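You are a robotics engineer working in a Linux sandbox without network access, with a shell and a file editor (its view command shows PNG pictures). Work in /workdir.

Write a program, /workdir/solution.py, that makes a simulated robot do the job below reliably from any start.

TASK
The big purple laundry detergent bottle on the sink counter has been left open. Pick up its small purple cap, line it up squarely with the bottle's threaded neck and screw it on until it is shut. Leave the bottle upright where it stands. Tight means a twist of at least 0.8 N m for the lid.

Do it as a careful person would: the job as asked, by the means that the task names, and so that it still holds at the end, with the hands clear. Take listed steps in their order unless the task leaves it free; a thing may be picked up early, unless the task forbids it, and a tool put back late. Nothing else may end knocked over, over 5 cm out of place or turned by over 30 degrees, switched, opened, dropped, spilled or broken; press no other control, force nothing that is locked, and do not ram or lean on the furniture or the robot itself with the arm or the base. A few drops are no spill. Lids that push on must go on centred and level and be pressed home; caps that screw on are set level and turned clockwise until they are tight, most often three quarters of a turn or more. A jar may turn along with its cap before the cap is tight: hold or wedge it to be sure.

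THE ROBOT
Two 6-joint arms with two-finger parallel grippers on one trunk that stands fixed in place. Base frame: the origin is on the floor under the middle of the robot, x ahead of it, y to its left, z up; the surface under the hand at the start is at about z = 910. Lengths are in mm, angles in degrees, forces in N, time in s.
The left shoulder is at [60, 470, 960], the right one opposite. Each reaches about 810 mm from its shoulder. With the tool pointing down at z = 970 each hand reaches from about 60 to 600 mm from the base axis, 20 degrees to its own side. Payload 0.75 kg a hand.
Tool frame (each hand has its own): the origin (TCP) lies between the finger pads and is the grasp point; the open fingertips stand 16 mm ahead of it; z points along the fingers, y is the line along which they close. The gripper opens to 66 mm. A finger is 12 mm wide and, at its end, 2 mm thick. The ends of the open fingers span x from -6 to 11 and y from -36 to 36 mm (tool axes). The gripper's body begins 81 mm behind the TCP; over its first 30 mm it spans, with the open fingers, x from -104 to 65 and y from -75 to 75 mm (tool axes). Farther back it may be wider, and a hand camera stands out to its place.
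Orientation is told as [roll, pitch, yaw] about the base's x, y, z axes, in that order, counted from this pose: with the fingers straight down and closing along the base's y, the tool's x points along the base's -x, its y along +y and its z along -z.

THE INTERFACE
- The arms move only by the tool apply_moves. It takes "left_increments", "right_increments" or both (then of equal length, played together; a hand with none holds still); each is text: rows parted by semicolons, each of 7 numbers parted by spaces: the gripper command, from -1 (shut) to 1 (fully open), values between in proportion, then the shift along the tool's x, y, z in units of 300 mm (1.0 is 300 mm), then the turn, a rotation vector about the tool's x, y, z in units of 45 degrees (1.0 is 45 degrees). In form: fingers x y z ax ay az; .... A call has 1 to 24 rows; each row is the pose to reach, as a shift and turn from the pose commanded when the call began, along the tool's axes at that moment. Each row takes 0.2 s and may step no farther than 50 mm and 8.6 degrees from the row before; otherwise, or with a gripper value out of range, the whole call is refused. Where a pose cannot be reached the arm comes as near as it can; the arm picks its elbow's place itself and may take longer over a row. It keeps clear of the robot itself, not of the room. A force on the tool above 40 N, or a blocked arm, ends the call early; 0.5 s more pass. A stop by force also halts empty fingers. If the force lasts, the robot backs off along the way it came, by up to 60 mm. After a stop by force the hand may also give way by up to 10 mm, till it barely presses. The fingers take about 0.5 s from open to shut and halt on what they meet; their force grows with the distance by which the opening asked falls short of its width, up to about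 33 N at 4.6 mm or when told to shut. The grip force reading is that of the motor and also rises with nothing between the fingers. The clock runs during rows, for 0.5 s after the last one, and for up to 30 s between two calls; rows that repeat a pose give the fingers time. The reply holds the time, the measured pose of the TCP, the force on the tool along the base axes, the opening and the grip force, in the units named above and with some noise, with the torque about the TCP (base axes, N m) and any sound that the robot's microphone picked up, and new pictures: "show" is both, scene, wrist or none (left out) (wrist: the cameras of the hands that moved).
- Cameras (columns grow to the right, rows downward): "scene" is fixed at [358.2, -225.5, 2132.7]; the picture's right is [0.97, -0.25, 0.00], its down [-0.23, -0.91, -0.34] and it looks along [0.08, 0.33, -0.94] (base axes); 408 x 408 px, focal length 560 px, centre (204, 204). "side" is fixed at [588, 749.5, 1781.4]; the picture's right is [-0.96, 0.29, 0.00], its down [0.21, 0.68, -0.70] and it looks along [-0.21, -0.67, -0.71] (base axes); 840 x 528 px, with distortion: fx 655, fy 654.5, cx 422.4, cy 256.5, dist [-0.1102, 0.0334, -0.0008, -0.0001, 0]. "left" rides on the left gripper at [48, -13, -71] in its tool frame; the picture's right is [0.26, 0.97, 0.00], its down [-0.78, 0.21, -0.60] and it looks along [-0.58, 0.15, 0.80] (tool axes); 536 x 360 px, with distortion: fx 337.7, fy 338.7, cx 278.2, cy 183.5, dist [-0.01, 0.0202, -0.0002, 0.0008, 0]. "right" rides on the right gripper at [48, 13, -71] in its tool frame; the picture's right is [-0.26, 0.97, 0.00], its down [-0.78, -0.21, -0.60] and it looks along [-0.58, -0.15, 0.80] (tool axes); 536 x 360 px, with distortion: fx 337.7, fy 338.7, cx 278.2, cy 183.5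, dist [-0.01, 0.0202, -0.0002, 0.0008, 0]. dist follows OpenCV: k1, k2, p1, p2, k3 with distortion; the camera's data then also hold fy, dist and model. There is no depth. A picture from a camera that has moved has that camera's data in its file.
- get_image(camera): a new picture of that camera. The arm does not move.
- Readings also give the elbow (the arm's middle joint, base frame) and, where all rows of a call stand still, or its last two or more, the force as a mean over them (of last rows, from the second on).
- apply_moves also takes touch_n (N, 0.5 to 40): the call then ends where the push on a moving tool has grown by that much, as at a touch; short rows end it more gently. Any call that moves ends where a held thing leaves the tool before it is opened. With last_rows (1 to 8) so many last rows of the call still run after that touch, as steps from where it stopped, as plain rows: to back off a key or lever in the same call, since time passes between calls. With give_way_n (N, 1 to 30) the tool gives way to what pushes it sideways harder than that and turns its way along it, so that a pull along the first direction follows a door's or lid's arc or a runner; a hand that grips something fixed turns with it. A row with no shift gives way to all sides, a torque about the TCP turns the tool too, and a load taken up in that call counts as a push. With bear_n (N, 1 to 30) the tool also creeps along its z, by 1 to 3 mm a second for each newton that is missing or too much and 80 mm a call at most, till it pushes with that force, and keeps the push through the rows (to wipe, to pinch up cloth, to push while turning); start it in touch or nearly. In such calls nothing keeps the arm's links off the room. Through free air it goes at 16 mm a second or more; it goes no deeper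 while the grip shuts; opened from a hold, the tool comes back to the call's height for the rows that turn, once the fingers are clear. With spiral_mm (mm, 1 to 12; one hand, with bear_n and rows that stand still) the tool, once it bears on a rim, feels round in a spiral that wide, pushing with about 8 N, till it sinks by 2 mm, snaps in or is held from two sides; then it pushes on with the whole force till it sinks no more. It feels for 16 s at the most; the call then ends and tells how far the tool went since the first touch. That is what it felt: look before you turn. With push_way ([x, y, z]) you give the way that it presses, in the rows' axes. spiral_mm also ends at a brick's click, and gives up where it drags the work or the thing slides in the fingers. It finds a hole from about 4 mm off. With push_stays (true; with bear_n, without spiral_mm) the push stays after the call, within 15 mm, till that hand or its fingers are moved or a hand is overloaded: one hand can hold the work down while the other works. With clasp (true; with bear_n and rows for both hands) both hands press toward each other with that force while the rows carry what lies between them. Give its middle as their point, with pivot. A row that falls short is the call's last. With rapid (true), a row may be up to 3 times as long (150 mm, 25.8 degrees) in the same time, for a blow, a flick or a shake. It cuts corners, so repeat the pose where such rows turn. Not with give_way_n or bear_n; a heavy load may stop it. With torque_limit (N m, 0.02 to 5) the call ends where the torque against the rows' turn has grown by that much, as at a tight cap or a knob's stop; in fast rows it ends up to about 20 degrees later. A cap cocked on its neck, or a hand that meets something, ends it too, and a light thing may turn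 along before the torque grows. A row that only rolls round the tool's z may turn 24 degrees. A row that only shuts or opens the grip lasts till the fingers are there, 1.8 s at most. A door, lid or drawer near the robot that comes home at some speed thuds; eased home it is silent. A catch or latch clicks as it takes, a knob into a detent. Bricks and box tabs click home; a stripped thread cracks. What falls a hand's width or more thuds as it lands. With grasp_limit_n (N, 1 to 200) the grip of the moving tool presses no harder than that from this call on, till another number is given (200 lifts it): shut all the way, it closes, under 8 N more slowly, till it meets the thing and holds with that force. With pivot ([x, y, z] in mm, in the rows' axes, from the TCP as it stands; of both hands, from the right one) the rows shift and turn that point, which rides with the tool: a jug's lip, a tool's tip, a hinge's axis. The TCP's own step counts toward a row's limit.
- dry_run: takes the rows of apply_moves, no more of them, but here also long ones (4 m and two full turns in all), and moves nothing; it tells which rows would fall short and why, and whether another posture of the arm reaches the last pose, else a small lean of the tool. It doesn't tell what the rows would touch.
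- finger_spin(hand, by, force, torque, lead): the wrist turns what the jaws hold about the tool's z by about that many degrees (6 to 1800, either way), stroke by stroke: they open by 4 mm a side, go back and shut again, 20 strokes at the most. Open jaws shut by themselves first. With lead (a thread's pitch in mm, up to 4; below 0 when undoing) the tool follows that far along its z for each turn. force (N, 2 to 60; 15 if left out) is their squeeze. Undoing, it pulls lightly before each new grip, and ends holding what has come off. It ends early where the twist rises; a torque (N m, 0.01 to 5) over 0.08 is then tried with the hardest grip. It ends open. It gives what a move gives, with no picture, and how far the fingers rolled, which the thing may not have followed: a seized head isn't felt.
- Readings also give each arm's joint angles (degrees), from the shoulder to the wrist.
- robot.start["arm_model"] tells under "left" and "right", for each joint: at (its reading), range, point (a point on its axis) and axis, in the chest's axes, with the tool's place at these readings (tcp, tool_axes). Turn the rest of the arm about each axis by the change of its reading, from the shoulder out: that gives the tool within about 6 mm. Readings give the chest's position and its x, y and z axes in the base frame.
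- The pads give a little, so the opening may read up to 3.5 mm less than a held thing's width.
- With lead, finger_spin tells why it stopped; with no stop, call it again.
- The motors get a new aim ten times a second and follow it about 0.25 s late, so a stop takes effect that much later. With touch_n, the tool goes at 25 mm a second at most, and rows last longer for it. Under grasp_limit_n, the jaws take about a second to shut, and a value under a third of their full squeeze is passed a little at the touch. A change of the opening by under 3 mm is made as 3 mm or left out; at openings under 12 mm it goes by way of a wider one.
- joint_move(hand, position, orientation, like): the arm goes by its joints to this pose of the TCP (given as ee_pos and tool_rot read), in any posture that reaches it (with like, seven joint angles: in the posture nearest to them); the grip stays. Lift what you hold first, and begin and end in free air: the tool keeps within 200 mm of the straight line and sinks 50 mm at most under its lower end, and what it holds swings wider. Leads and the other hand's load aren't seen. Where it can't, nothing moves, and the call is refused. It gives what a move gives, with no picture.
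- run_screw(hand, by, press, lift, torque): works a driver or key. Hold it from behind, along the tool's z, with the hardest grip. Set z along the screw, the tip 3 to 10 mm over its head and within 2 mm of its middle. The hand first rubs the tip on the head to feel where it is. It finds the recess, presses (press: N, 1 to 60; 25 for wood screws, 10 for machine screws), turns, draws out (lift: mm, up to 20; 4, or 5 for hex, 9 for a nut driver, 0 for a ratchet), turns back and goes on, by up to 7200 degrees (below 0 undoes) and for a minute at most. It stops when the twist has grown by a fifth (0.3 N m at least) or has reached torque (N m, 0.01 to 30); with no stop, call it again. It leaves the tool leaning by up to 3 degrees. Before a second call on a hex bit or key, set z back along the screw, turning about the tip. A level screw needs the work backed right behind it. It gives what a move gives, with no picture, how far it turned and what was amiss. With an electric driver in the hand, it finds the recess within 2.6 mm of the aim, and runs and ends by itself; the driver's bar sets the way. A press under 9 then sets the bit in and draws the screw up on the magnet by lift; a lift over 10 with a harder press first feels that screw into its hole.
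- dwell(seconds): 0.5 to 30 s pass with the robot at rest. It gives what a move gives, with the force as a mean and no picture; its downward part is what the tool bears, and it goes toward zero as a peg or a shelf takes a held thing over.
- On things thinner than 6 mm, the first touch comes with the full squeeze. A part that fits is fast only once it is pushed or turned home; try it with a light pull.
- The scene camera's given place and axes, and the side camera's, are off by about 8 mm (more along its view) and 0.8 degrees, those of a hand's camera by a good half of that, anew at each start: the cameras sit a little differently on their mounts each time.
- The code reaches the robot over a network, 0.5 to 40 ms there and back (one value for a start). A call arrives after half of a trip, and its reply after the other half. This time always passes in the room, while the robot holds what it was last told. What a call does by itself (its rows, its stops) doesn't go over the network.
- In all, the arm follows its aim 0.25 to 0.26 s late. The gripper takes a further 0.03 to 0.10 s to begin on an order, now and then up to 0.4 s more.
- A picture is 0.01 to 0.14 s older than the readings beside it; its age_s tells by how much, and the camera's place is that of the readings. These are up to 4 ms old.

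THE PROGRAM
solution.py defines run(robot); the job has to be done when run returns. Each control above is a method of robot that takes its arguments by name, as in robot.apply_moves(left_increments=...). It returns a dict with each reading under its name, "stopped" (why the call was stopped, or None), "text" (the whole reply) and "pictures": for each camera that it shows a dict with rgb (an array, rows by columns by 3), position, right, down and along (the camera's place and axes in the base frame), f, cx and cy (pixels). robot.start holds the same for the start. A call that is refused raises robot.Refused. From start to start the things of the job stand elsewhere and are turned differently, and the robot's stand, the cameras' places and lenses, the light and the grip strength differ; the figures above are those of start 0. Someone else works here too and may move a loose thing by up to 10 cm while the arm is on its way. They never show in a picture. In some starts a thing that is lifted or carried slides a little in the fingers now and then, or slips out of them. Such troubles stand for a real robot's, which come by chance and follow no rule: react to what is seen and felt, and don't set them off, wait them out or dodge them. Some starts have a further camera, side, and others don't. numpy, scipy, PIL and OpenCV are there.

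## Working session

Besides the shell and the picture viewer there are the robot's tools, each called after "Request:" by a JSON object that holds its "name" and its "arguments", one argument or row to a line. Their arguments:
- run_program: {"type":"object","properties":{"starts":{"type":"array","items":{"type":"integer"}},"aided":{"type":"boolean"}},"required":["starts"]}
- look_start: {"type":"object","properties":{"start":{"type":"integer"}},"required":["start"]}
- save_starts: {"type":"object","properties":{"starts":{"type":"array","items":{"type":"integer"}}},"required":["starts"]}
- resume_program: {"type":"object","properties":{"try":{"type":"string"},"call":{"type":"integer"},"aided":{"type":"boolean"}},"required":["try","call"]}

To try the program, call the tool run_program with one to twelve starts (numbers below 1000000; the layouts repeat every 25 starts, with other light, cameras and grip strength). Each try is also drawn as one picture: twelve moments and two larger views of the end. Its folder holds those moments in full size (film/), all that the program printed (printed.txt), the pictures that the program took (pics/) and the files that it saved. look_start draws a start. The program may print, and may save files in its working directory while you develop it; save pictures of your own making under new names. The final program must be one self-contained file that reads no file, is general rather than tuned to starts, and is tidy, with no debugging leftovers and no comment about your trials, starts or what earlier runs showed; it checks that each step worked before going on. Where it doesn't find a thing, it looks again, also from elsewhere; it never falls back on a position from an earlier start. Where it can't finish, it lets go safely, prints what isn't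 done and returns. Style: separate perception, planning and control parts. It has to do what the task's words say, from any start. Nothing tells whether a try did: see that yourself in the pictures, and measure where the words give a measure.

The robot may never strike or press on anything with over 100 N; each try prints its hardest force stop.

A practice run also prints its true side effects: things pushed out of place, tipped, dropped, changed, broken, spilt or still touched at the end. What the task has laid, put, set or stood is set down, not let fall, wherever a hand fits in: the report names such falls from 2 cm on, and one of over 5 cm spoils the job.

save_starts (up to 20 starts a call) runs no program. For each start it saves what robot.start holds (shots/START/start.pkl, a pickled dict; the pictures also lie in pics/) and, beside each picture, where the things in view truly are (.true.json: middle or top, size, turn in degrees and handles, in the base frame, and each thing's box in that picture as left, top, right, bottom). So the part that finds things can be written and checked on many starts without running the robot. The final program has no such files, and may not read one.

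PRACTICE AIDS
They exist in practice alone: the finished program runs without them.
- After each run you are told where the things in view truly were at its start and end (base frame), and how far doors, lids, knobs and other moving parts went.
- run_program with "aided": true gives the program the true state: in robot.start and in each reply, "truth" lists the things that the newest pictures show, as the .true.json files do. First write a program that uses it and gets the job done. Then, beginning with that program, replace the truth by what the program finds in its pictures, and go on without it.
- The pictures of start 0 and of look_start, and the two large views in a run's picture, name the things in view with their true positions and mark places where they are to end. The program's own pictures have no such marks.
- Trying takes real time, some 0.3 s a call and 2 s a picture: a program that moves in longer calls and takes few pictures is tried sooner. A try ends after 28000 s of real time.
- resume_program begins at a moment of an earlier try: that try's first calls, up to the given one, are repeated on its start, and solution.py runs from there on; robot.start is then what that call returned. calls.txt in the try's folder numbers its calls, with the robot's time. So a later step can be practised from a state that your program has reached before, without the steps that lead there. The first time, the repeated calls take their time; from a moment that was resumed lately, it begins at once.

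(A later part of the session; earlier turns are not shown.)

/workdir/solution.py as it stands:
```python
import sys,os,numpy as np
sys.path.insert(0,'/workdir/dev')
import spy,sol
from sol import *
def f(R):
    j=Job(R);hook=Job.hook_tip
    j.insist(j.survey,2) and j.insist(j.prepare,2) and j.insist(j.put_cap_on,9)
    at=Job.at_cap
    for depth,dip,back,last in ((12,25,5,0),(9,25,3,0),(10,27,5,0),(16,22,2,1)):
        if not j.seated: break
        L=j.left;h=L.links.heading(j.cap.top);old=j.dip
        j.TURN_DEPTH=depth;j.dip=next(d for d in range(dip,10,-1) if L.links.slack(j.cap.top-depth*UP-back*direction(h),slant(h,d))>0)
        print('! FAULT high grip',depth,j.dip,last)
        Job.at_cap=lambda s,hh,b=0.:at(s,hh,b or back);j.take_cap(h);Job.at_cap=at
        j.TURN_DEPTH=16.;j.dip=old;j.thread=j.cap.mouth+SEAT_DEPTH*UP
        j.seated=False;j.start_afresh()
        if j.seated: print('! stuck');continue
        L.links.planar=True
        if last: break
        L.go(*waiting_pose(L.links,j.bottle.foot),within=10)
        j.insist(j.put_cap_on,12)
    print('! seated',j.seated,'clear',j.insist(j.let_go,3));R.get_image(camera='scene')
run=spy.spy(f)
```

View /workdir/runs/043_start417/film.png

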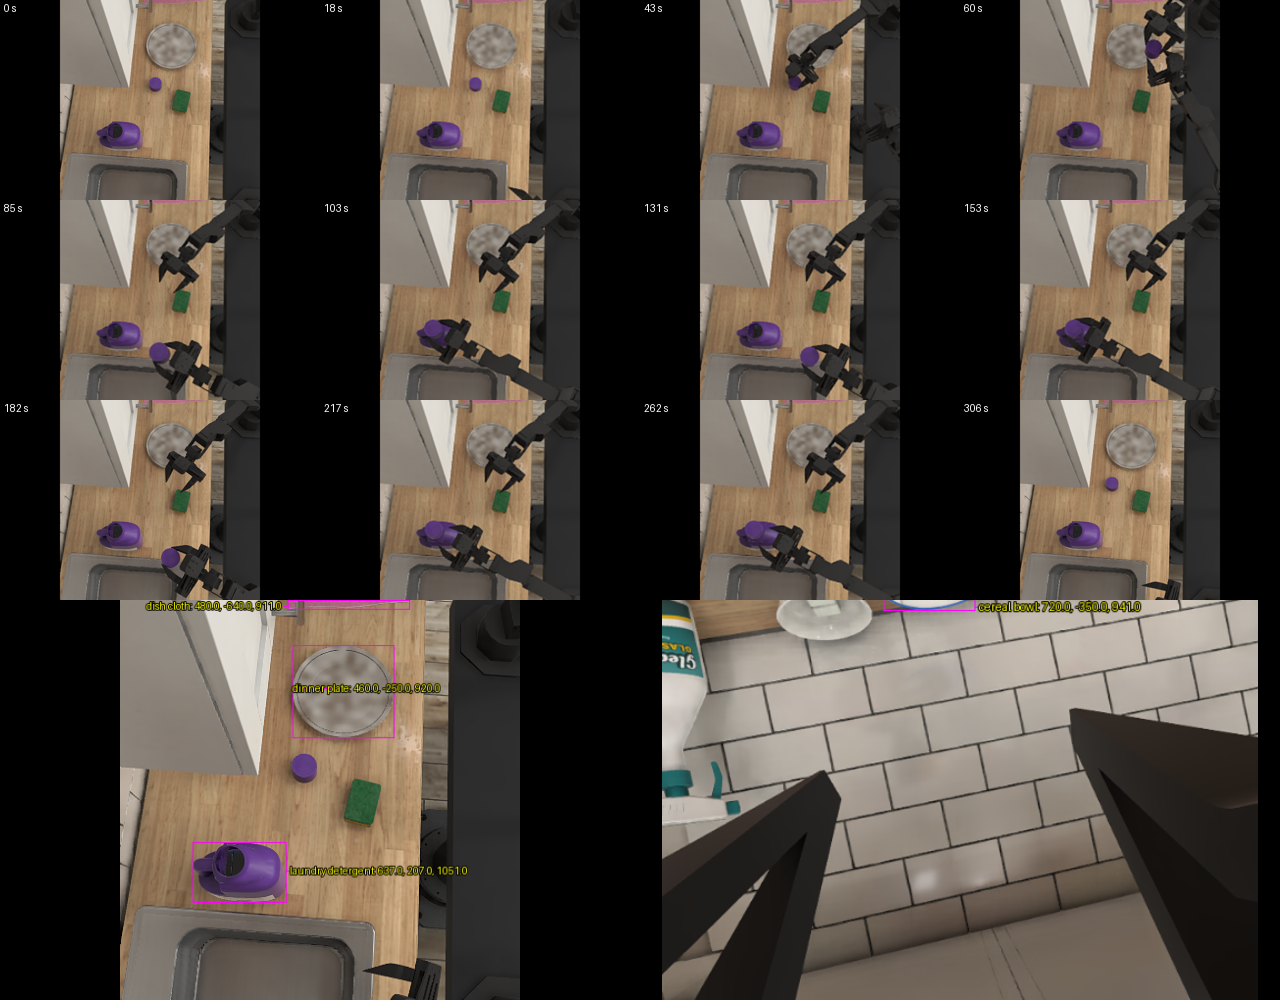

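```bash
cd /workdir; cat dev/build.sh; diff -r dev/src dev/src_v8 && echo same; bash dev/build.sh final; wc solution.py; python -m pyflakes solution.py; awk 'length>120' solution.py | head; sed -n 1,420p solution.py
```

```text
#!/bin/bash
# build.sh [final] : dev/src -> dev/sol.py ; solution.py = spy wrapper or the pure file
cd /workdir; cat dev/src/*.py > dev/sol.py; python3 -m pyflakes dev/sol.py 2>/dev/null; python3 -c "import sys;sys.path.insert(0,'dev');import sol"
if [ "$1" = final ]; then cp dev/sol.py solution.py; else printf "import sys\nsys.path.insert(0,'/workdir/dev')\nimport spy,sol\nrun=spy.spy(sol.run)\n" > solution.py; fi
same
 1357  7530 64290 solution.py
"""Screw the purple cap onto the open detergent bottle.

The right hand picks the cap up and passes it to the left hand, which sets it on the neck and turns it
stroke by stroke. The bottle slides easily, so for the tight twist the right hand holds it by its handle;
afterwards the bottle is put back as it stood. Lengths are in mm, angles in degrees.
"""
from dataclasses import dataclass, field
from itertools import cycle

import cv2
import numpy as np
from scipy.ndimage import map_coordinates
from scipy.spatial.transform import Rotation

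COUNTER = 910.0
CAP_RADIUS, CAP_HEIGHT = 29.0, 40.0
NECK_RADIUS = 25.9
# Heights over the bottle's foot: the rim that shows, the top of the thread, the top of the seated cap.
RIM_HEIGHT, THREAD_TOP, SEATED_TOP = 252.0, 283.0, 289.0
SEAT_DEPTH = THREAD_TOP + CAP_HEIGHT - SEATED_TOP
BOTTLE_RADIUS, HANDLE_OFFSET, HANDLE_HEIGHT, HANDLE_RADIUS = 83.0, 66.5, 165.0, 11.0
# Outlines of round things as (depth under the top, radius).
CAP_RINGS = ((0.0, 27.0), (1.5, 28.6), (CAP_HEIGHT, 28.7))
SEATED_RINGS = CAP_RINGS[:2] + ((30.0, 28.6),)
NECK_RINGS = ((0.0, NECK_RADIUS), (7.0, NECK_RADIUS))
# Oval sections of the body as (height, middle, half length, half width, cut); x runs toward the handle.
BODY_SECTIONS = ((252, 0, 26, 26, 26), (244, 0, 26, 26, 26), (232, -1, 32, 30, 31), (224, -5, 40, 32, 32),
                 (212, -5, 57, 36, 24), (197, 0, 78, 43, 22), (187, 0, 82, 46, 22), (122, 0, 82, 46, 22),
                 (114, 0, 82, 46, 78), (102, 0, 82.5, 46, 83), (0, 0, 82.5, 46, 83))
HANDLE_LINE = ((28, 213), (52, 208), (64, 198), (HANDLE_OFFSET, 187), (HANDLE_OFFSET, 117))


# ---------------------------------------------------------------------------------------------- geometry

UP = np.array([0.0, 0.0, 1.0])
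LEVEL = np.array([1.0, 1.0, 0.0])
FINGERS_DOWN = np.diag([-1.0, 1.0, -1.0])


def norm(v):
    return np.linalg.norm(v, axis=-1)


def unit(v):
    return v / norm(v)[..., None]


def wrap(angle):
    return (angle + 180) % 360 - 180


def turn(vector):
    """Rotation matrix of a rotation vector."""
    return Rotation.from_rotvec(vector, degrees=True).as_matrix()


def turn_vector(matrix):
    return Rotation.from_matrix(matrix).as_rotvec(degrees=True)


def direction(heading):
    return np.array([np.cos(np.radians(heading)), np.sin(np.radians(heading)), 0.0])


def heading_of(v):
    return np.degrees(np.arctan2(v[1], v[0]))


def slant(heading, dip):
    """Tool axes with level jaws, the fingers along heading and dip degrees below the horizon."""
    return turn(UP * heading) @ turn([0.0, dip - 90.0, 0.0]) @ FINGERS_DOWN


def tilt_onto(a, b):
    """The least turn that takes the unit vector a to b."""
    normal = np.cross(a, b)
    return turn(np.degrees(np.arctan2(norm(normal), a @ b)) * normal / max(norm(normal), 1e-9))


def circle(centre, axis, radius, count=72):
    a = unit(np.cross(axis, [1.0, 0.0, 0.0] if abs(axis[0]) < 0.9 else [0.0, 1.0, 0.0]))
    t = np.linspace(0, 2 * np.pi, count, endpoint=False)[:, None]
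    return centre + radius * (np.cos(t) * a + np.sin(t) * np.cross(axis, a))


@dataclass
class Cylinder:
    """A round thing: the middle of its top, its axis, and the share of its outline that was seen."""
    top: np.ndarray
    axis: np.ndarray = field(default_factory=UP.copy)
    seen: float = 0.0

    @property
    def mouth(self):
        """The middle of a cap's open end."""
        return self.top - CAP_HEIGHT * self.axis


@dataclass
class Bottle:
    """The middle of the bottle's foot, the heading of its handle, and how well its shape was matched."""
    foot: np.ndarray
    yaw: float = 0.0
    match: float = 0.0

    @property
    def handle(self):
        return self.foot + HANDLE_OFFSET * direction(self.yaw) + HANDLE_HEIGHT * UP


# -------------------------------------------------------------------------------------------- perception

class View:
    """A picture with its lens, placed at origin; the rows of axes are right, down and along."""

    def __init__(self, picture, white=(1.0, 1.0, 1.0)):
        self.rgb = picture["rgb"]
        self.lens = np.array([[picture["f"], 0, picture["cx"]],
                              [0, picture.get("fy", picture["f"]), picture["cy"]], [0, 0, 1.0]])
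        self.dist = np.array(picture.get("dist", np.zeros(5)), float)
        self.origin = np.array(picture["position"], float)
        self.axes = Rotation.from_matrix([picture["right"], picture["down"], picture["along"]]).as_matrix()
        r, g, b = cv2.GaussianBlur((self.rgb / white).astype(np.float32), (0, 0), 0.8).transpose(2, 0, 1)
        self.bright = np.maximum(np.maximum(r, g), b)
        self.foreign = g - 0.5 * b + 0.25 * r
        self.warmth = (np.minimum(r, 1.5 * g) - b - 2 * np.maximum(g - r, 0)) / (r + b + 1)
        self.purple = (b - g > 0.2 * b + 4) & (r - g > 0.06 * b) & (b > 0.85 * r)
        self.overhead = self.origin[2] > COUNTER + 600
        white = (self.warmth < 0.08) & (self.bright > np.median(self.bright))
        self.hiding = ((self.bright < 70) | (white & self.overhead)) & ~self.purple

    def project(self, points):
        c = (np.asarray(points) - self.origin) @ self.axes.T
        n = c[..., :2] / np.maximum(c[..., 2:], 1.0)
        x, y = n[..., 0], n[..., 1]
        k1, k2, p1, p2, k3 = self.dist
        s = np.minimum(x * x + y * y, 1.5)
        radial = 1 + s * (k1 + s * (k2 + s * k3))
        u = x * radial + 2 * p1 * x * y + p2 * (s + 2 * x * x)
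        v = y * radial + p1 * (s + 2 * y * y) + 2 * p2 * x * y
        return np.stack([u, v], -1) * np.diag(self.lens)[:2] + self.lens[:2, 2]

    def rays(self, pixels):
        n = cv2.undistortPoints(np.asarray(pixels, float).reshape(-1, 1, 2), self.lens, self.dist)[:, 0]
        return unit(np.c_[n, np.ones(len(n))] @ self.axes)

    def margin(self, pixels):
        """How far the pixels lie within the picture."""
        return np.minimum(pixels, np.array(self.rgb.shape[1::-1]) - 1 - pixels).min(-1)

    def inside(self, pixels, margin=3):
        return self.margin(pixels) >= margin


def white_of(view):
    """The colour cast of a picture that shows mostly the white wall."""
    colour = np.median(view.rgb[view.bright >= np.percentile(view.bright, 75)], 0) + 1
    return np.clip(colour / colour[1], 0.85, 1.15)


def sample(image, pixels):
    return map_coordinates(image.astype(np.float32, copy=False), [pixels[..., 1], pixels[..., 0]],
                           order=1, mode="nearest")


def opened(mask, size):
    return cv2.morphologyEx(mask.astype(np.uint8), cv2.MORPH_OPEN, np.ones((size, size)))


def find_edges(image, pixels, normals, reach):
    """Place and height of the steepest rise of the image along each normal."""
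    steps = np.arange(-reach - 1, reach + 1.01, 0.5)
    values = sample(image, pixels[:, None] + steps[:, None] * normals[:, None])
    rise, steps = values[:, 4:] - values[:, :-4], steps[2:-2]
    peak = rise.max(1, keepdims=True)
    near = abs(steps - steps[rise.argmax(1)][:, None]) <= 3
    weight = np.clip(rise - 0.6 * peak, 0, None) * near + 1e-9
    return pixels + normals * ((weight * steps).sum(1) / weight.sum(1))[:, None], peak[:, 0]


def robust_step(jacobian, residual, scale, offset, spread):
    """Gauss-Newton step with soft outlier weights and a prior of the given spread."""
    weight = 1 / (1 + (residual / scale) ** 2) ** 2
    prior = 1 / np.asarray(spread, float) ** 2
    hessian = jacobian.T @ (jacobian * weight[:, None]) + np.diag(prior)
    return -np.linalg.solve(hessian, jacobian.T @ (weight * residual) + prior * offset), hessian


def finger_outline(side, gap):
    """Points on the edges of one fingertip (tool frame), and a point a little further along each edge."""
    y = side * gap / 2
    low, high = np.array([7.0, y, 16.4]), np.array([-2.55, y, 16.35])
    edges = [(low, high, np.linspace(0.3, 0.7, 8)),
             (low + [0.6, side, 0], np.array([13.6, y + side * 14.4, -14.0]), np.linspace(0.1, 0.8, 12)),
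             (high, np.array([-7.5, y, -14.0]), np.linspace(0.1, 0.8, 12))]
    return [np.vstack([a + (t[:, None] + d) * (b - a) for a, b, t in edges]) for d in (0.0, 0.01)]


def fit_mount(view, origin, axes, gap):
    """True place and axes of a hand camera in the tool frame, from the outlines of the open fingers."""
    outlines = [finger_outline(side, gap) for side in (-1, 1)]
    points, ahead = (np.vstack(part) for part in zip(*outlines))
    middles = np.c_[np.full(len(points), 3.0), np.sign(points[:, 1]) * gap / 2, np.zeros(len(points))]

    def edges_at(x):
        view.origin, view.axes = origin + x[:3], axes @ turn(x[3:]).T
        pixels = view.project(points)
        normals = unit(view.project(ahead) - pixels)[:, ::-1] * [1, -1]
        return pixels, normals * np.sign(((pixels - view.project(middles)) * normals).sum(1))[:, None]

    soft = np.minimum(cv2.GaussianBlur(view.bright, (0, 0), 2), 130)
    normals = edges_at(np.zeros(6))[1]
    shifts = np.mgrid[-14:15:1.5, -12:13:1.5, -14:15:1.5].reshape(3, -1).T
    pixels = view.project(points - shifts[:, None])
    contrast = (sample(soft, pixels + 4 * normals) - sample(soft, pixels - 4 * normals)).mean(1)
    x = np.r_[shifts[contrast.argmax()], 0.0, 0.0, 0.0]
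    for reach in (8, 8, 6, 4, 4, 3, 3):
        pixels, normals = edges_at(x)
        found, rise = find_edges(view.bright, pixels, normals, reach)
        residual = ((pixels - found) * normals).sum(1)
        jacobian = np.array([((edges_at(x + d)[0] - pixels) * normals).sum(1) / 0.01 for d in np.eye(6) * 0.01]).T
        use = (rise > 10) & view.inside(found)
        x = x + robust_step(jacobian[use], residual[use], reach / 2, x, [4] * 3 + [0.15] * 3)[0]
    edges_at(x)
    return view.origin, view.axes, np.mean(use & (abs(residual) < 1.5))


def level_correction(view, spread=3.0):
    """Turn that brings the room's straight edges in the picture onto the base axes, and its covariance."""
    found = cv2.createLineSegmentDetector().detect(cv2.cvtColor(view.rgb, cv2.COLOR_RGB2GRAY))[0]
    ends = np.zeros((0, 2, 2)) if found is None else found.reshape(-1, 2, 2)
    near = cv2.dilate((view.purple | (cv2.medianBlur(view.rgb.max(2), 9) < 60)).astype(np.uint8), np.ones((7, 7)))
    length = norm(ends[:, 0] - ends[:, 1])
    keep = (length > 14) & (sample(near, ends.mean(1)) < 0.5)
    if keep.sum() < 4:
        return np.zeros(3), np.eye(3) * spread ** 2
    a, b, length = view.rays(ends[keep, 0]), view.rays(ends[keep, 1]), length[keep]
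    planes, middles, rows = unit(np.cross(a, b)), unit(a + b), np.arange(len(a))
    trust = np.sqrt(np.minimum(length, 60) ** 1.5 / 300) / 0.5
    x = np.zeros(3)
    for scale in (6, 4, 3, 2, 1.5, 1, 1, 0.8, 0.8, 0.8):
        normals = planes @ turn(x).T
        lever = np.sqrt(np.clip(1 - (middles @ turn(x).T) ** 2, 0.05, 1))
        axis = abs(normals / lever).argmin(1)
        gain = trust / lever[rows, axis]
        step, hessian = robust_step(np.cross(normals, np.eye(3)[axis]) * gain[:, None],
                                    np.degrees(normals[rows, axis]) * gain, scale * trust, x, [spread] * 3)
        x = x + step
    return x, np.linalg.inv(hessian)


def ring_points(top, axis, rings):
    return np.vstack([circle(top - depth * axis, axis, radius) for depth, radius in rings])


def outline_of(corners, rings, count=120):
    """Weights that turn a round thing's projected corners into even points on its outline, and the normals.

    The lower edge belongs to the outline only for the loose cap. The neck's short sides get extra points.
    """
    a = cv2.convexHull(corners.astype(np.float32), returnPoints=False)[:, 0]
    b = np.roll(a, -1)
    if rings is not CAP_RINGS:
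        keep = np.minimum(a, b) < len(corners) - len(corners) // len(rings)
        a, b = a[keep], b[keep]
    length = norm(corners[b] - corners[a])
    if rings is NECK_RINGS:
        length = length * np.where(np.maximum(a, b) >= len(corners) // 2, 4, 1)
    along = np.linspace(0, length.sum(), count + 2)[1:-1]
    edge = np.searchsorted(np.cumsum(length), along)
    share = (np.cumsum(length)[edge] - along) / length[edge]
    weights = np.zeros((count, len(corners)))
    weights[np.arange(count), a[edge]], weights[np.arange(count), b[edge]] = share, 1 - share
    normals = unit(corners[b[edge]] - corners[a[edge]])[:, ::-1] * [1, -1]
    outward = np.sign(((weights @ corners - corners.mean(0)) * normals).sum(1))
    return weights, normals * outward[:, None]


def search_cylinder(view, guess, rings, span):
    """The place within span of the guess where the outline best parts purple from the rest."""
    corners = view.project(ring_points(guess.top, guess.axis, rings))
    weights, normals = outline_of(corners, rings, 60)
    middle, distance = view.project(guess.top), norm(guess.top - view.origin)
    per_mm = view.lens[0, 0] / distance
    steps = np.arange(-span, span + 0.1, 1.5) * per_mm
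    shifts = np.stack(np.meshgrid(steps, steps), -1).reshape(-1, 2)
    band = max(1.5, 1.8 * per_mm) * normals
    best = -np.inf, guess.top
    for farther in np.linspace(-1, 1, 7) * min(span, 0.25 * distance):
        pixels = middle + (weights @ corners - middle) * distance / (distance + farther) + shifts[:, None]
        contrast = (sample(view.purple, pixels - band) - sample(view.purple, pixels + band)) * view.inside(pixels)
        score = contrast.mean(1) - 0.05 * np.hypot(norm(shifts) / per_mm, farther) / span
        if score.max() > best[0]:
            best = score.max(), view.origin + (distance + farther) * view.rays(middle + shifts[score.argmax()])[0]
    return Cylinder(best[1], guess.axis)


def fit_cylinder(view, guess, rings, tilt_spread=0.01, spread=20.0):
    """Fit a purple round thing's outline to the picture's edges, from a close guess."""
    def corners_at(x):
        return view.project(ring_points(guess.top + x[:3], unit(guess.axis + np.r_[np.radians(x[3:]), 0]), rings))

    x = np.zeros(5)
    per_mm = view.lens[0, 0] / norm(guess.top - view.origin)
    for reach in np.geomspace(max(3 * per_mm, 3), 3, 6).tolist() + [3, 3]:
        weights, normals = outline_of(corners_at(x), rings)
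        pixels = weights @ corners_at(x)
        found, rise = find_edges(view.foreign, pixels, normals, reach)
        within = np.max([sample(view.purple, found - depth * normals) for depth in (3, 2 * per_mm, 4 * per_mm)], 0)
        use = view.inside(found, 4) & (rise > 12) & (within > 0.5) & (sample(view.purple, found + 4 * normals) < 0.5)
        if use.sum() < 10:
            return Cylinder(guess.top, guess.axis)
        residual = ((pixels - found) * normals).sum(1)[use]
        jacobian = np.array([((weights @ corners_at(x + d) - pixels) * normals).sum(1)[use] / 0.01
                             for d in np.eye(5) * 0.01]).T
        x = x + robust_step(jacobian, residual, reach / 2, x, [spread] * 3 + [tilt_spread] * 2)[0]
    return Cylinder(guess.top + x[:3], unit(guess.axis + np.r_[np.radians(x[3:]), 0]),
                    np.sum(abs(residual) < 1.5) / len(pixels))


def locate_cylinder(view, guess, rings, span, tilt_spread=0.01):
    if (guess.top - view.origin) @ view.axes[2] < 40:
        return Cylinder(guess.top, guess.axis)
    return fit_cylinder(view, search_cylinder(view, guess, rings, span), rings, tilt_spread)


def bottle_parts():
    """The bottle as convex clouds of points; the last one is the seated cap."""
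    t = np.linspace(0, 2 * np.pi, 24, endpoint=False)
    body = [np.c_[np.minimum(middle + length * np.cos(t), cut), width * np.sin(t), np.full(24, height)]
            for height, middle, length, width, cut in BODY_SECTIONS]
    ball = np.vstack([circle(np.zeros(3), axis, HANDLE_RADIUS, 8) for axis in np.eye(3)])
    handle = [ball + [x, 0, z] for x, z in HANDLE_LINE]
    cap = [circle(UP * (SEATED_TOP - depth), UP, CAP_RADIUS, 24) for depth in (0, CAP_HEIGHT)]
    return np.array([np.vstack(pair) for chain in (body, handle, cap) for pair in zip(chain, chain[1:])])


BOTTLE_PARTS = bottle_parts()


def silhouette(view, foot, yaw, capped=False):
    parts = (BOTTLE_PARTS if capped else BOTTLE_PARTS[:-1]) @ turn(UP * yaw).T + foot
    mask = np.zeros(view.purple.shape, np.uint8)
    for pixels in np.round(np.clip(view.project(parts), -2000, 2000) * 8).astype(np.int32):
        cv2.fillConvexPoly(mask, cv2.convexHull(pixels), 1, cv2.LINE_8, 3)
    return mask


def climb(score, x, steps):
    """Walk uphill by the given steps, either way; gives the score and the place."""
    best, better = score(x), True
    while better:
        better = False
        for step in np.vstack([steps, -steps]):
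            value = score(x + step)
            if value > best:
                best, x, better = value, x + step, True
    return best, x


def fit_bottle(views, foot, yaws, capped=False):
    """The yaw whose silhouette best covers the purple in all views, and the place seen in the first.

    Each view may see the bottle at a place of its own. What the dark arms hide, or from above
    a white cupboard, counts for nothing.
    """
    scores, feet = np.zeros((len(views), len(yaws))), np.zeros((len(views), len(yaws), 3))
    for k, view in enumerate(views):
        weight = np.where(view.purple, 1.0, np.where(view.hiding, 0.0, -0.6)).astype(np.float32)
        ahead = heading_of(foot - view.origin)
        steps = np.array([direction(ahead + 90), 2 * direction(ahead), UP])
        steps = steps[:2] if view.overhead else steps
        area, x = max(1, silhouette(view, foot, 0.0, capped).sum()), foot
        for i, yaw in enumerate(yaws):
            for size in (8, 4, 2, 1) if i == 0 else (2, 1):
                scores[k, i], x = climb(lambda p: weight[silhouette(view, p, yaw, capped) > 0].sum() / area,
                                        x, size * steps)
            feet[k, i] = x
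    best = scores.sum(0).argmax()
    covered = silhouette(views[0], feet[0, best], yaws[best], capped) > 0
    match = (covered & views[0].purple).sum() / max(1, (covered & ~views[0].hiding).sum())
    return Bottle(feet[0, best], wrap(yaws[best]), match)


def purple_patches(view, mask, height):
    """Area and place of each patch of the mask if it lay at that height, the largest first."""
    stats, middles = cv2.connectedComponentsWithStats(opened(mask, 3))[2:]
    patches = []
    for area, middle in zip(stats[1:, cv2.CC_STAT_AREA], middles[1:]):
        ray = view.rays(middle)[0]
        if ray[2] < -0.1:
            distance = (height - view.origin[2]) / ray[2]
            patches.append((area * (distance / view.lens[0, 0]) ** 2, view.origin + distance * ray))
    return sorted(patches, key=lambda patch: -patch[0])


def find_bottle(view):
    """The open bottle anywhere in the picture, or None."""
    patches = purple_patches(view, view.purple, COUNTER + 150)
    if not patches or patches[0][0] < 4000:
        return None
    bottle = fit_bottle([view], patches[0][1] - 150 * UP, np.arange(0, 360, 15))
    return bottle if bottle.match > 0.4 else None


def find_cap(view, bottle, guesses=()):
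    """The cap standing on the counter, anywhere in the picture or near one of the guesses, or None."""
    taken = cv2.dilate(silhouette(view, bottle.foot, bottle.yaw), np.ones((5, 5))) > 0
    places = [place + UP * CAP_HEIGHT / 2 for mask in (view.purple, view.purple & ~taken)
              for area, place in purple_patches(view, mask, COUNTER + CAP_HEIGHT / 2) if 900 < area < 7000]
    best = Cylinder(np.zeros(3))
    for place in [*guesses, *places[:6]]:
        cap = locate_cylinder(view, Cylinder(place), CAP_RINGS, 25)
        if cap.seen > best.seen:
            best = cap
        if best.seen > 0.7:
            break
    if best.seen < 0.35:
        return None
    sight = best.top - view.origin
python3.13: No module named pyflakes
```

```bash
cd /workdir; sed -n 420,900p solution.py
```

```text
    sight = best.top - view.origin
    if norm(sight) > 400:
        best.top = view.origin + sight * (COUNTER + CAP_HEIGHT - view.origin[2]) / sight[2]
    return best


def clutter_around(view, bottle):
    """Points on the counter round the bottle where something other than bare wood lies.

    Such things are taken to be convex where the bottle or a white wall cupboard hides them.
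    """
    points = bottle.foot + np.stack(np.meshgrid(*[np.arange(-240.0, 241, 5)] * 2, [0.0]), -1)[:, :, 0]
    pixels = view.project(points)
    taken = cv2.dilate(silhouette(view, bottle.foot, bottle.yaw) | view.purple, np.ones((9, 9)))
    hidden = (sample(taken, pixels) > 0) | ~view.inside(pixels)
    if hidden.all():
        return np.zeros((0, 3))
    warmth, bright = sample(view.warmth, pixels), sample(view.bright, pixels)
    bare = warmth >= 0.6 * np.percentile(warmth[~hidden], 75)
    white = ~bare & (bright > 0.95 * np.median(bright[bare]))
    hidden |= cv2.dilate(opened(white, 7), np.ones((7, 7))) > 0
    clutter = opened(~bare & ~hidden, 3)
    for contour in cv2.findContours(clutter, cv2.RETR_EXTERNAL, cv2.CHAIN_APPROX_SIMPLE)[0]:
        clutter |= cv2.fillConvexPoly(np.zeros_like(clutter), cv2.convexHull(contour), 1) & hidden
    return points[clutter > 0]


# ---------------------------------------------------------------------------------------------- planning

SETTING_DIP = 45.0
# Corners of the finger on the tool's +y side while it holds the cap.
FINGER = np.array([[7.0, 0, 16], [-3, 0, 16], [20, 28, -44], [-12, 0, -44]]) + [0, CAP_RADIUS, 0]


class Linkage:
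    """Kinematics of one arm. A planar arm keeps its forearm unrolled, so its hand heads away from the shoulder."""
    ELBOW, ROLL, LEAST_BEND = 2, 3, 21.0

    def __init__(self, start, hand, planar):
        model, chest = start["arm_model"][hand], np.array(start["chest position"])
        self.joints = [i for i, axis in enumerate(model["axis"]) if np.any(axis)]
        self.planar = planar
        self.zero = np.array(model["at"])[self.joints]
        self.points = np.array(model["point"])[self.joints] + chest
        self.axes = unit(np.array(model["axis"])[self.joints])
        self.tcp = np.array(model["tcp"]) + chest
        self.tool = Rotation.from_matrix(np.transpose(model["tool_axes"])).as_matrix()
        self.shoulder = self.points[1]
        self.hand = norm(self.tcp - self.points[4])
        length = norm(self.points[2] - self.points[1]) + norm(self.points[4] - self.points[2])
        self.reach = length * np.cos(np.radians(self.LEAST_BEND / 2))

    def forward(self, angles):
        """The tool's position and axes, and their rates per degree of each joint."""
        rotation, shift, axes, points = np.eye(3), np.zeros(3), [], []
        for axis, point, step in zip(self.axes, self.points, turn(self.axes * (angles - self.zero)[:, None])):
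            axes.append(rotation @ axis)
            points.append(rotation @ point + shift)
            rotation, shift = rotation @ step, shift + rotation @ (point - step @ point)
        position = rotation @ self.tcp + shift
        rates = np.c_[np.radians(np.cross(axes, position - np.array(points))), axes].T
        return position, rotation @ self.tool, rates

    def inverse(self, position, axes, seed, offsets=0.0, exact=False):
        """Joint readings near the seed that give this pose when the joints are off by offsets."""
        angles = np.array(seed, float)
        for _ in range(30):
            p, r, rates = self.forward(angles + offsets)
            miss = np.r_[position - p, turn_vector(axes @ r.T)]
            if self.planar and not exact:
                angles[self.ROLL], rates[:, self.ROLL], rates[5], miss[5] = 0, 0, 0, 0
            step = np.linalg.solve(rates.T @ rates + 0.01 * np.eye(6), rates.T @ miss)
            if not exact and angles[self.ELBOW] + step[self.ELBOW] < self.LEAST_BEND:
                bend = self.LEAST_BEND - angles[self.ELBOW]
                miss, rates[:, self.ELBOW] = miss - bend * rates[:, self.ELBOW], 0
                rates[3:], miss[3:] = 10 * rates[3:], 10 * miss[3:]
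                step = np.linalg.solve(rates.T @ rates + 0.01 * np.eye(6), rates.T @ miss)
                step[self.ELBOW] = bend
            angles += step / max(1, abs(step).max() / 10)
            if abs(step).max() < 0.005:
                break
        return angles

    def heading(self, point):
        return heading_of(point - self.shoulder)

    def distance(self, point):
        return norm((point - self.shoulder) * LEVEL)

    def slack(self, position, axes):
        """How far the wrist is from the end of its reach."""
        return self.reach - norm(position - self.hand * axes[:, 2] - self.shoulder)

    def facing(self, point, dip, back=0.0):
        """The pose that heads from the shoulder to the point and stays back short of it."""
        return point - back * direction(self.heading(point)), slant(self.heading(point), dip)


def rest_pose(links, swing=0.0):
    """Over the counter's front, clear of everything and facing the wall."""
    position = links.shoulder * [0, 0.85, 0] + [400.0, 0.0, COUNTER + 320]
    return position, slant(links.heading(position) + swing, 35)


def watch_pose(links, foot):
    """From here the right hand's camera has the whole bottle between and under the fingers."""
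    aside = 30 * direction(links.heading(foot) + 90)
    return links.facing(foot + aside + UP * 215, 44, 260)


def flank_pose(links, foot):
    """From here the left hand's camera sees the bottle about a quarter turn away from the right hand's."""
    aside = -30 * direction(links.heading(foot) + 90)
    return links.facing(foot + aside + UP * 250, 58, min(220, links.distance(foot) - 290))


def waiting_pose(links, foot):
    """Facing the bottle from above its height, out of the other hand's way."""
    return links.facing(foot + UP * (THREAD_TOP + 70), 30, min(200, links.distance(foot) - 350))


def picking_dip(links, top):
    """The steepest that the hand can come down on the cap, which leaves the most room for the other hand."""
    return next((dip for dip in range(56, 30, -1) if links.slack(*links.facing(top, dip)) > 12), 30)


def peering_pose(links, camera, held, axes, neck, distance):
    """The pose, tilted like axes, from which the camera sees the neck at that distance past the held cap.

    The camera is a view placed in the tool frame. The neck is best seen just under the cap; when that
    has slid down in the fingers, there is more room in the picture to one side of it.
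    """
    hulls = [cv2.convexHull(camera.project(points).astype(np.float32))
             for points in (ring_points(held.top, held.axis, CAP_RINGS), FINGER, FINGER * [1, -1, 1])]
    edge = (circle(held.mouth, held.axis, CAP_RADIUS) - camera.origin) @ axes.T
    heading, slope = heading_of(edge.mean(0)), (edge[:, 2] / norm(edge * LEVEL)).min() - 0.085
    under = axes @ camera.origin + distance * (direction(heading) + slope * UP)
    places = [axes @ camera.origin + distance * (direction(heading + aside) + (slope + rise) * UP)
              for aside in range(-48, 31, 3) for rise in np.arange(0, 0.56, 0.02)]

    def cost(place):
        corners = camera.project(ring_points(place, UP, NECK_RINGS) @ axes)
        outline = outline_of(corners, NECK_RINGS, 30)[0] @ corners
        gaps = [-cv2.pointPolygonTest(hull, pixel, True) for hull in hulls for pixel in outline]
        return 0.05 * norm(place - under) - min(camera.margin(outline).min(), *gaps, 14)

    ahead = min(places, key=cost)
    swing = turn(-UP * np.degrees(np.arcsin(ahead @ direction(links.heading(neck) + 90) / links.distance(neck))))
    return neck - swing @ ahead, swing @ axes


def bare_spot(links, foot, clutter, near):
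    """A place close to near, well in from the counter's edge, that the hand can reach past bottle and clutter."""
    def cost(spot):
        position, axes = links.facing(spot + 30 * UP, SETTING_DIP)
        lacking = (170 - abs((foot - spot) @ axes[:, 1]), 15 - links.slack(position, axes),
                   70 - norm((clutter - spot) * LEVEL).min(initial=70), 2 * (min(near[0], foot[0]) - 100 - spot[0]))
        return norm(spot - near) + 10 * np.clip(lacking, 0, None).sum()

    grid = np.stack(np.meshgrid(*[np.arange(-180.0, 181, 15)] * 2, [0.0]), -1).reshape(-1, 3)
    return min(near * LEVEL + COUNTER * UP + grid, key=cost)


def screwing_dip(links, foot):
    """The farther the bottle, the flatter the hand has to lie."""
    return np.interp(links.distance(foot), [500, 670], [28, 15])


def widest_swing(links, position, dip):
    """How far the hand can swing to either side about the cap."""
    heading = links.heading(position)
    return next((s for s in range(35, 15, -1) if links.slack(position, slant(heading + s, dip)) > 8), 15)


def holding_dip(links, handle):
    """Hand and forearm nearly in line are stiffest against a sideways push."""
    return np.interp(links.distance(handle), [620, 760], [10, 0])


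def turning_shift(holder, turner, foot, clutter, farthest=45):
    """The short shift after which the bottle turns freely and its handle comes within the holding arm's reach.

    The clutter is given relative to the foot. A shift along the turning hand's fingers tends to tip the bottle.
    """
    clear = BOTTLE_RADIUS + 13
    clutter = clutter[norm(clutter * LEVEL) < clear + farthest] * LEVEL
    shifts = np.stack(np.meshgrid(*[np.arange(-farthest, farthest + 1, 3.0)] * 2, [0.0]), -1).reshape(-1, 3)
    shifts = shifts[norm(shifts) <= farthest]
    touched = np.clip(clear - norm(clutter - shifts[:, None]), 0, None).sum(1)
    beyond = np.clip(holder.distance(foot + shifts) - HANDLE_OFFSET - 760, 0, None)
    lengthwise = abs(shifts @ direction(turner.heading(foot)))
    return shifts[np.argmin(np.sqrt(touched) + 0.2 * beyond ** 2 + 0.1 * norm(shifts) + 0.05 * lengthwise)]


def handle_angle(links, bottle):
    """How far the bottle has to turn clockwise for its handle to face the arm."""
    return wrap(bottle.yaw - links.heading(bottle.foot) - 180)


# ----------------------------------------------------------------------------------------------- control

class Trouble(Exception):
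    """A step did not work."""


class Arm:
    """One arm, driven by its joints; its camera and the cap that it holds are kept in the tool frame.

    The joints truly stand a little off their readings; these offsets are learnt from the room's straight edges
    in the hand's pictures. They also stick short of their command; that lag is learnt for either way.
    """
    DEAD_BAND = np.array([0.04, 0.05, 0.07, 0.2, 0.12, 0.2])

    def __init__(self, robot, readings, hand, planar=False):
        self.robot, self.readings, self.hand = robot, readings, hand
        self.links = Linkage(robot.start, hand, planar)
        self.camera = View(robot.start["pictures"][hand])
        position, axes = self.read_pose()
        self.camera.origin, self.camera.axes = (self.camera.origin - position) @ axes, self.camera.axes @ axes
        self.white = np.ones(3)
        self.offsets, self.doubt = np.zeros(9), np.diag([1.5] * 6 + [0.5] * 3) ** 2
        self.lag = np.array([[-0.1, -1.8, -0.7, -0.3, -0.6, -0.2], [0.1, 0.45, 0.4, 0.3, 0.2, 0.2]])
        self.rising = np.ones(6, int)
        self.grip, self.held = 1.0, Cylinder(np.zeros(3))
        self.goal = self.aim = self.angles()

    def reading(self, name):
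        return np.array(self.readings[f"{self.hand}_{name}"], float)

    def read_pose(self):
        axes = Rotation.from_euler("xyz", self.reading("tool_rot"), degrees=True).as_matrix() @ FINGERS_DOWN
        return self.reading("ee_pos"), axes

    def angles(self):
        """The joint angles, refined by the finer reading of the tool's pose."""
        return self.links.inverse(*self.read_pose(), self.reading("joint angles")[self.links.joints], exact=True)

    def pose(self, angles=None):
        """Where the tool truly is, or would be at these joint readings."""
        position, axes, _ = self.links.forward((self.angles() if angles is None else angles) + self.offsets[:6])
        return position, axes @ turn(self.offsets[6:])

    def gap(self):
        return float(self.reading("finger_gap"))

    def grips(self, radius):
        return self.grip < 0 and 2 * radius - 8 < self.gap() < 2 * radius + 5

    def holds_cap(self):
        return self.grips(CAP_RADIUS)

    def note_cap(self, cap):
        """Remember how the cap sits in the hand."""
        position, axes = self.pose()
        self.held = Cylinder(axes.T @ (cap.top - position), axes.T @ cap.axis)

    def cap(self):
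        """Where the cap in the hand is now."""
        position, axes = self.pose()
        return Cylinder(position + axes @ self.held.top, axes @ self.held.axis)

    def level_dip(self):
        """The dip of the hand at which the cap in it is level."""
        return np.degrees(np.arctan2(-self.held.axis[2], -self.held.axis[0]))

    def sync(self):
        """Make the present pose the commanded one."""
        self.goal = self.aim = self.angles()
        try:
            self.readings.update(self.robot.joint_move(hand=self.hand, position=self.reading("ee_pos").tolist(),
                                                       orientation=self.reading("tool_rot").tolist()))
        except self.robot.Refused:
            pass

    def command(self, aims, **options):
        """Send joint commands as rows; tells whether they all ran."""
        rows = []
        for a, b in zip([self.aim, *aims], aims):
            (p, r, _), (q, s, _) = self.links.forward(a), self.links.forward(b)
            count = 1 + int(max(norm(q - p) / 40, norm(turn_vector(s @ r.T)) / 7))
            rows += [a + (b - a) * k / count for k in range(1, count + 1)]
        for first in range(0, len(rows), 24):
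            origin, axes, _ = self.links.forward(self.aim)
            part = rows[first:first + 24]
            numbers = [[self.grip, *((p - origin) @ axes / 300), *(turn_vector(axes.T @ r) / 45)]
                       for p, r, _ in map(self.links.forward, part)]
            text = "; ".join(" ".join(f"{v:.5f}" for v in row) for row in numbers)
            reply = self.robot.apply_moves(**{self.hand + "_increments": text}, **options)
            self.readings.update(reply)
            self.aim = part[-1]
            if reply["stopped"]:
                self.goal = self.aim = self.angles()
                return False
            if "out of reach" in reply["text"]:
                self.sync()
                return False
        return True

    def _lag_scale(self, angles):
        """The shoulder sticks the more, the farther out the wrist is."""
        position, axes, _ = self.links.forward(angles)
        return np.array([1, self.links.distance(position - self.links.hand * axes[:, 2]) / 450, 1, 1, 1, 1])

    def drive(self, path, loaded=False, hold=2):
        """Run through joint readings. Unless the hand is loaded, learn the lags from where the joints stop."""
        last = self.goal if loaded else self.angles()
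        aims, asked, each = [], np.zeros(6, bool), np.arange(6)
        for angles in path:
            moved = abs(angles - last) > self.DEAD_BAND
            self.rising = np.where(moved, angles > last, self.rising)
            last, asked = np.where(moved, angles, last), asked | moved
            aims.append(np.where(asked, angles + self.lag[self.rising, each] * self._lag_scale(angles), self.aim))
        self.goal = path[-1]
        if not self.command(aims + aims[-1:] * hold):
            return False
        if not loaded:
            lag = np.clip((self.aim - self.angles()) / self._lag_scale(self.goal), -3.5, 3.5)
            self.lag[self.rising, each] += 0.5 * asked * (lag - self.lag[self.rising, each])
        return True

    def follow(self, poses, **options):
        path = [self.goal]
        for position, axes in poses:
            path.append(self.links.inverse(position, axes @ turn(self.offsets[6:]).T, path[-1], self.offsets[:6]))
        return self.drive(path[1:], **options)

    def move(self, position, axes=None, step=22.0, **options):
        """Go in a straight line, by step a row."""
        start, start_axes = self.pose(self.goal)
        change = np.zeros(3) if axes is None else turn_vector(axes @ start_axes.T)
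        count = 1 + int(max(norm(position - start) / step, norm(change) / 5))
        return self.follow([(start + (position - start) * s, turn(change * s) @ start_axes)
                            for s in np.arange(1, count + 1) / count], **options)

    def go(self, position, axes=None, step=22.0, within=1.5):
        """Move through free air and close in on the pose; its height may be twice as far off as the rest."""
        for _ in range(3):
            if self.move(position, axes, step):
                break
        for _ in range(5):
            if norm((self.pose(self.goal)[0] - self.pose()[0]) * [1, 1, 0.5]) < within:
                break
            self.drive([self.goal])
        if norm(position - self.pose()[0]) > 2 * within + 15:
            raise Trouble(f"the {self.hand} hand did not get to its place")

    def relax(self):
        """Stop pushing: ask for the pose that the hand is in."""
        self.goal = self.angles()
        self.command([self.goal + self.lag.mean(0) * self._lag_scale(self.goal)] * 2)

    def set_grip(self, grip):
        self.grip = grip
        for _ in range(2):
            if self.command([self.aim]):
                break

    def _picture(self):
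        self.command([self.aim], show="wrist")
        return View(self.readings["pictures"][self.hand], self.white)

    def _place(self, view):
        position, axes = self.pose()
        view.origin, view.axes = position + axes @ self.camera.origin, self.camera.axes @ axes.T
        return view

    def _learn(self, view):
        """Refine the joint offsets by the room's edges, which tell the heading least well."""
        correction, noise = level_correction(view)
        _, axes, rates = self.links.forward(self.angles() + self.offsets[:6])
        rates = np.c_[rates[3:], axes]
        self.doubt = self.doubt + np.eye(9) * 0.05 ** 2
        inverse = np.linalg.inv(rates @ self.doubt @ rates.T + 2 * noise + np.diag([0.1, 0.1, 0.5]) ** 2)
        if np.trace(noise) < 1 and correction @ inverse @ correction < 25:
            gain = self.doubt @ rates.T @ inverse
            self.offsets, self.doubt = self.offsets + gain @ correction, self.doubt - gain @ rates @ self.doubt

    def look(self, learn=True):
        """A picture from the hand's camera. Without learning, places measured before keep their meaning."""
        view = self._place(self._picture())
        if learn:
            self._learn(view)
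        return self._place(view)

    def calibrate(self):
        """Find how the camera sits on the hand and its colour cast; tells whether the fingers showed."""
        view = self._picture()
        origin, axes, seen = fit_mount(view, self.camera.origin, self.camera.axes, self.gap())
        if seen > 0.6:
            self.camera.origin, self.camera.axes, self.white = origin, axes, white_of(view)
        return seen > 0.6


class Job:
    PASSING_PLACE = np.array([390.0, -95.0, COUNTER + 320])
    CARRYING_DIP, PEERING_DIP, HOOK_TIP = 15.0, 23.0, 12
    PICK_DEPTH, TURN_DEPTH, PRESS = -3.0, 16.0, 3.0
    STAND_OFF = 55.0
    HANDLE_WINDOW = (-18.0, 28.0)
    TIGHT, ENOUGH = 1.4, 0.95

    def __init__(self, robot):
        self.robot = robot
        readings = dict(robot.start)
        self.left = Arm(robot, readings, "left")
        self.right = Arm(robot, readings, "right", planar=True)
        self.bottle = self.cap = self.cap_place = self.clutter = None
        self.dip = self.home = self.home_yaw = self.stand = self.thread = None
        self.seated = self.braced = self.tight = self.restored = False
        self.sidesteps = cycle((0.0, 0.0, 1.5, -1.5, 3.0, -3.0))

    # Looking

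    def fixed_view(self, camera="scene"):
        return View(self.robot.get_image(camera=camera)["pictures"][camera])

    def views_of_counter(self):
        for camera in ("scene", "side"):
            if camera in self.robot.start["pictures"]:
                yield self.fixed_view(camera)
        for heading in (35, 15, 55):
            position = self.right.links.shoulder + 380 * direction(heading) + 300 * UP
            self.right.go(position, slant(heading, 65), within=8)
            yield self.right.look()

    def survey(self):
        """Find the bottle and the loose cap."""
        bottle = None
        for view in self.views_of_counter():
            bottle = bottle or find_bottle(view)
            if not bottle:
                continue
            if self.clutter is None:
                self.clutter = clutter_around(view, bottle)
            cap = find_cap(view, bottle)
            if cap:
                self.bottle, self.cap, self.cap_place = bottle, cap, cap.mouth
                return
        raise Trouble("the cap is not to be seen" if bottle else "the bottle is not to be seen")

    def see_bottle(self, least=-180, most=179, also=()):
        """Measure the bottle, turned by least to most, from the right hand and from above; gives the latter view."""
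        yaws = self.bottle.yaw + np.arange(least, most + 1, 6)
        for _ in range(3):
            aimed_at = self.bottle.foot
            self.right.go(*watch_pose(self.right.links, aimed_at), within=10)
            views = [self.right.look(), self.fixed_view(), *also]
            bottle = fit_bottle(views, aimed_at, yaws, self.seated)
            if bottle.match < 0.6:
                self.bottle = find_bottle(views[1]) or self.bottle
                continue
            self.bottle = fit_bottle(views, bottle.foot, bottle.yaw + np.arange(-6, 7, 2), self.seated)
            if norm((bottle.foot - aimed_at) * LEVEL) < 55:
                return views[1]
        raise Trouble("the bottle is not to be seen")

    def find_handle(self):
        """Seen from one end or from above, the bottle's ends look alike; the left hand's view tells them apart."""
        left, before = self.left, self.bottle.yaw
        left.go(*flank_pose(left.links, self.bottle.foot), within=10)
        view = left.look(learn=False)
        left.go(*self.at_cap(left.links.heading(self.cap.top), self.STAND_OFF + 15), within=6)
        self.see_bottle(also=[view])
        if abs(wrap(self.bottle.yaw - before)) > 90:
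            self.home_yaw += 180

    def see_held_cap(self, arm, learn=True):
        """Measure how the cap sits in the hand; gives the view."""
        view = arm.look(learn)
        cap = fit_cylinder(view, arm.cap(), CAP_RINGS, tilt_spread=4)
        for span in (8, 22):
            if cap.seen < 0.55:
                other = locate_cylinder(view, arm.cap(), CAP_RINGS, span, tilt_spread=6)
                cap = other if other.seen > cap.seen + 0.05 else cap
        if cap.seen < 0.25 or not arm.holds_cap():
            raise Trouble(f"the cap is not to be seen in the {arm.hand} hand")
        arm.note_cap(cap)
        return view

    def see_seated_cap(self):
        view, over_bottle = self.left.look(), Cylinder(self.bottle.foot * LEVEL + self.cap.top * UP)
```

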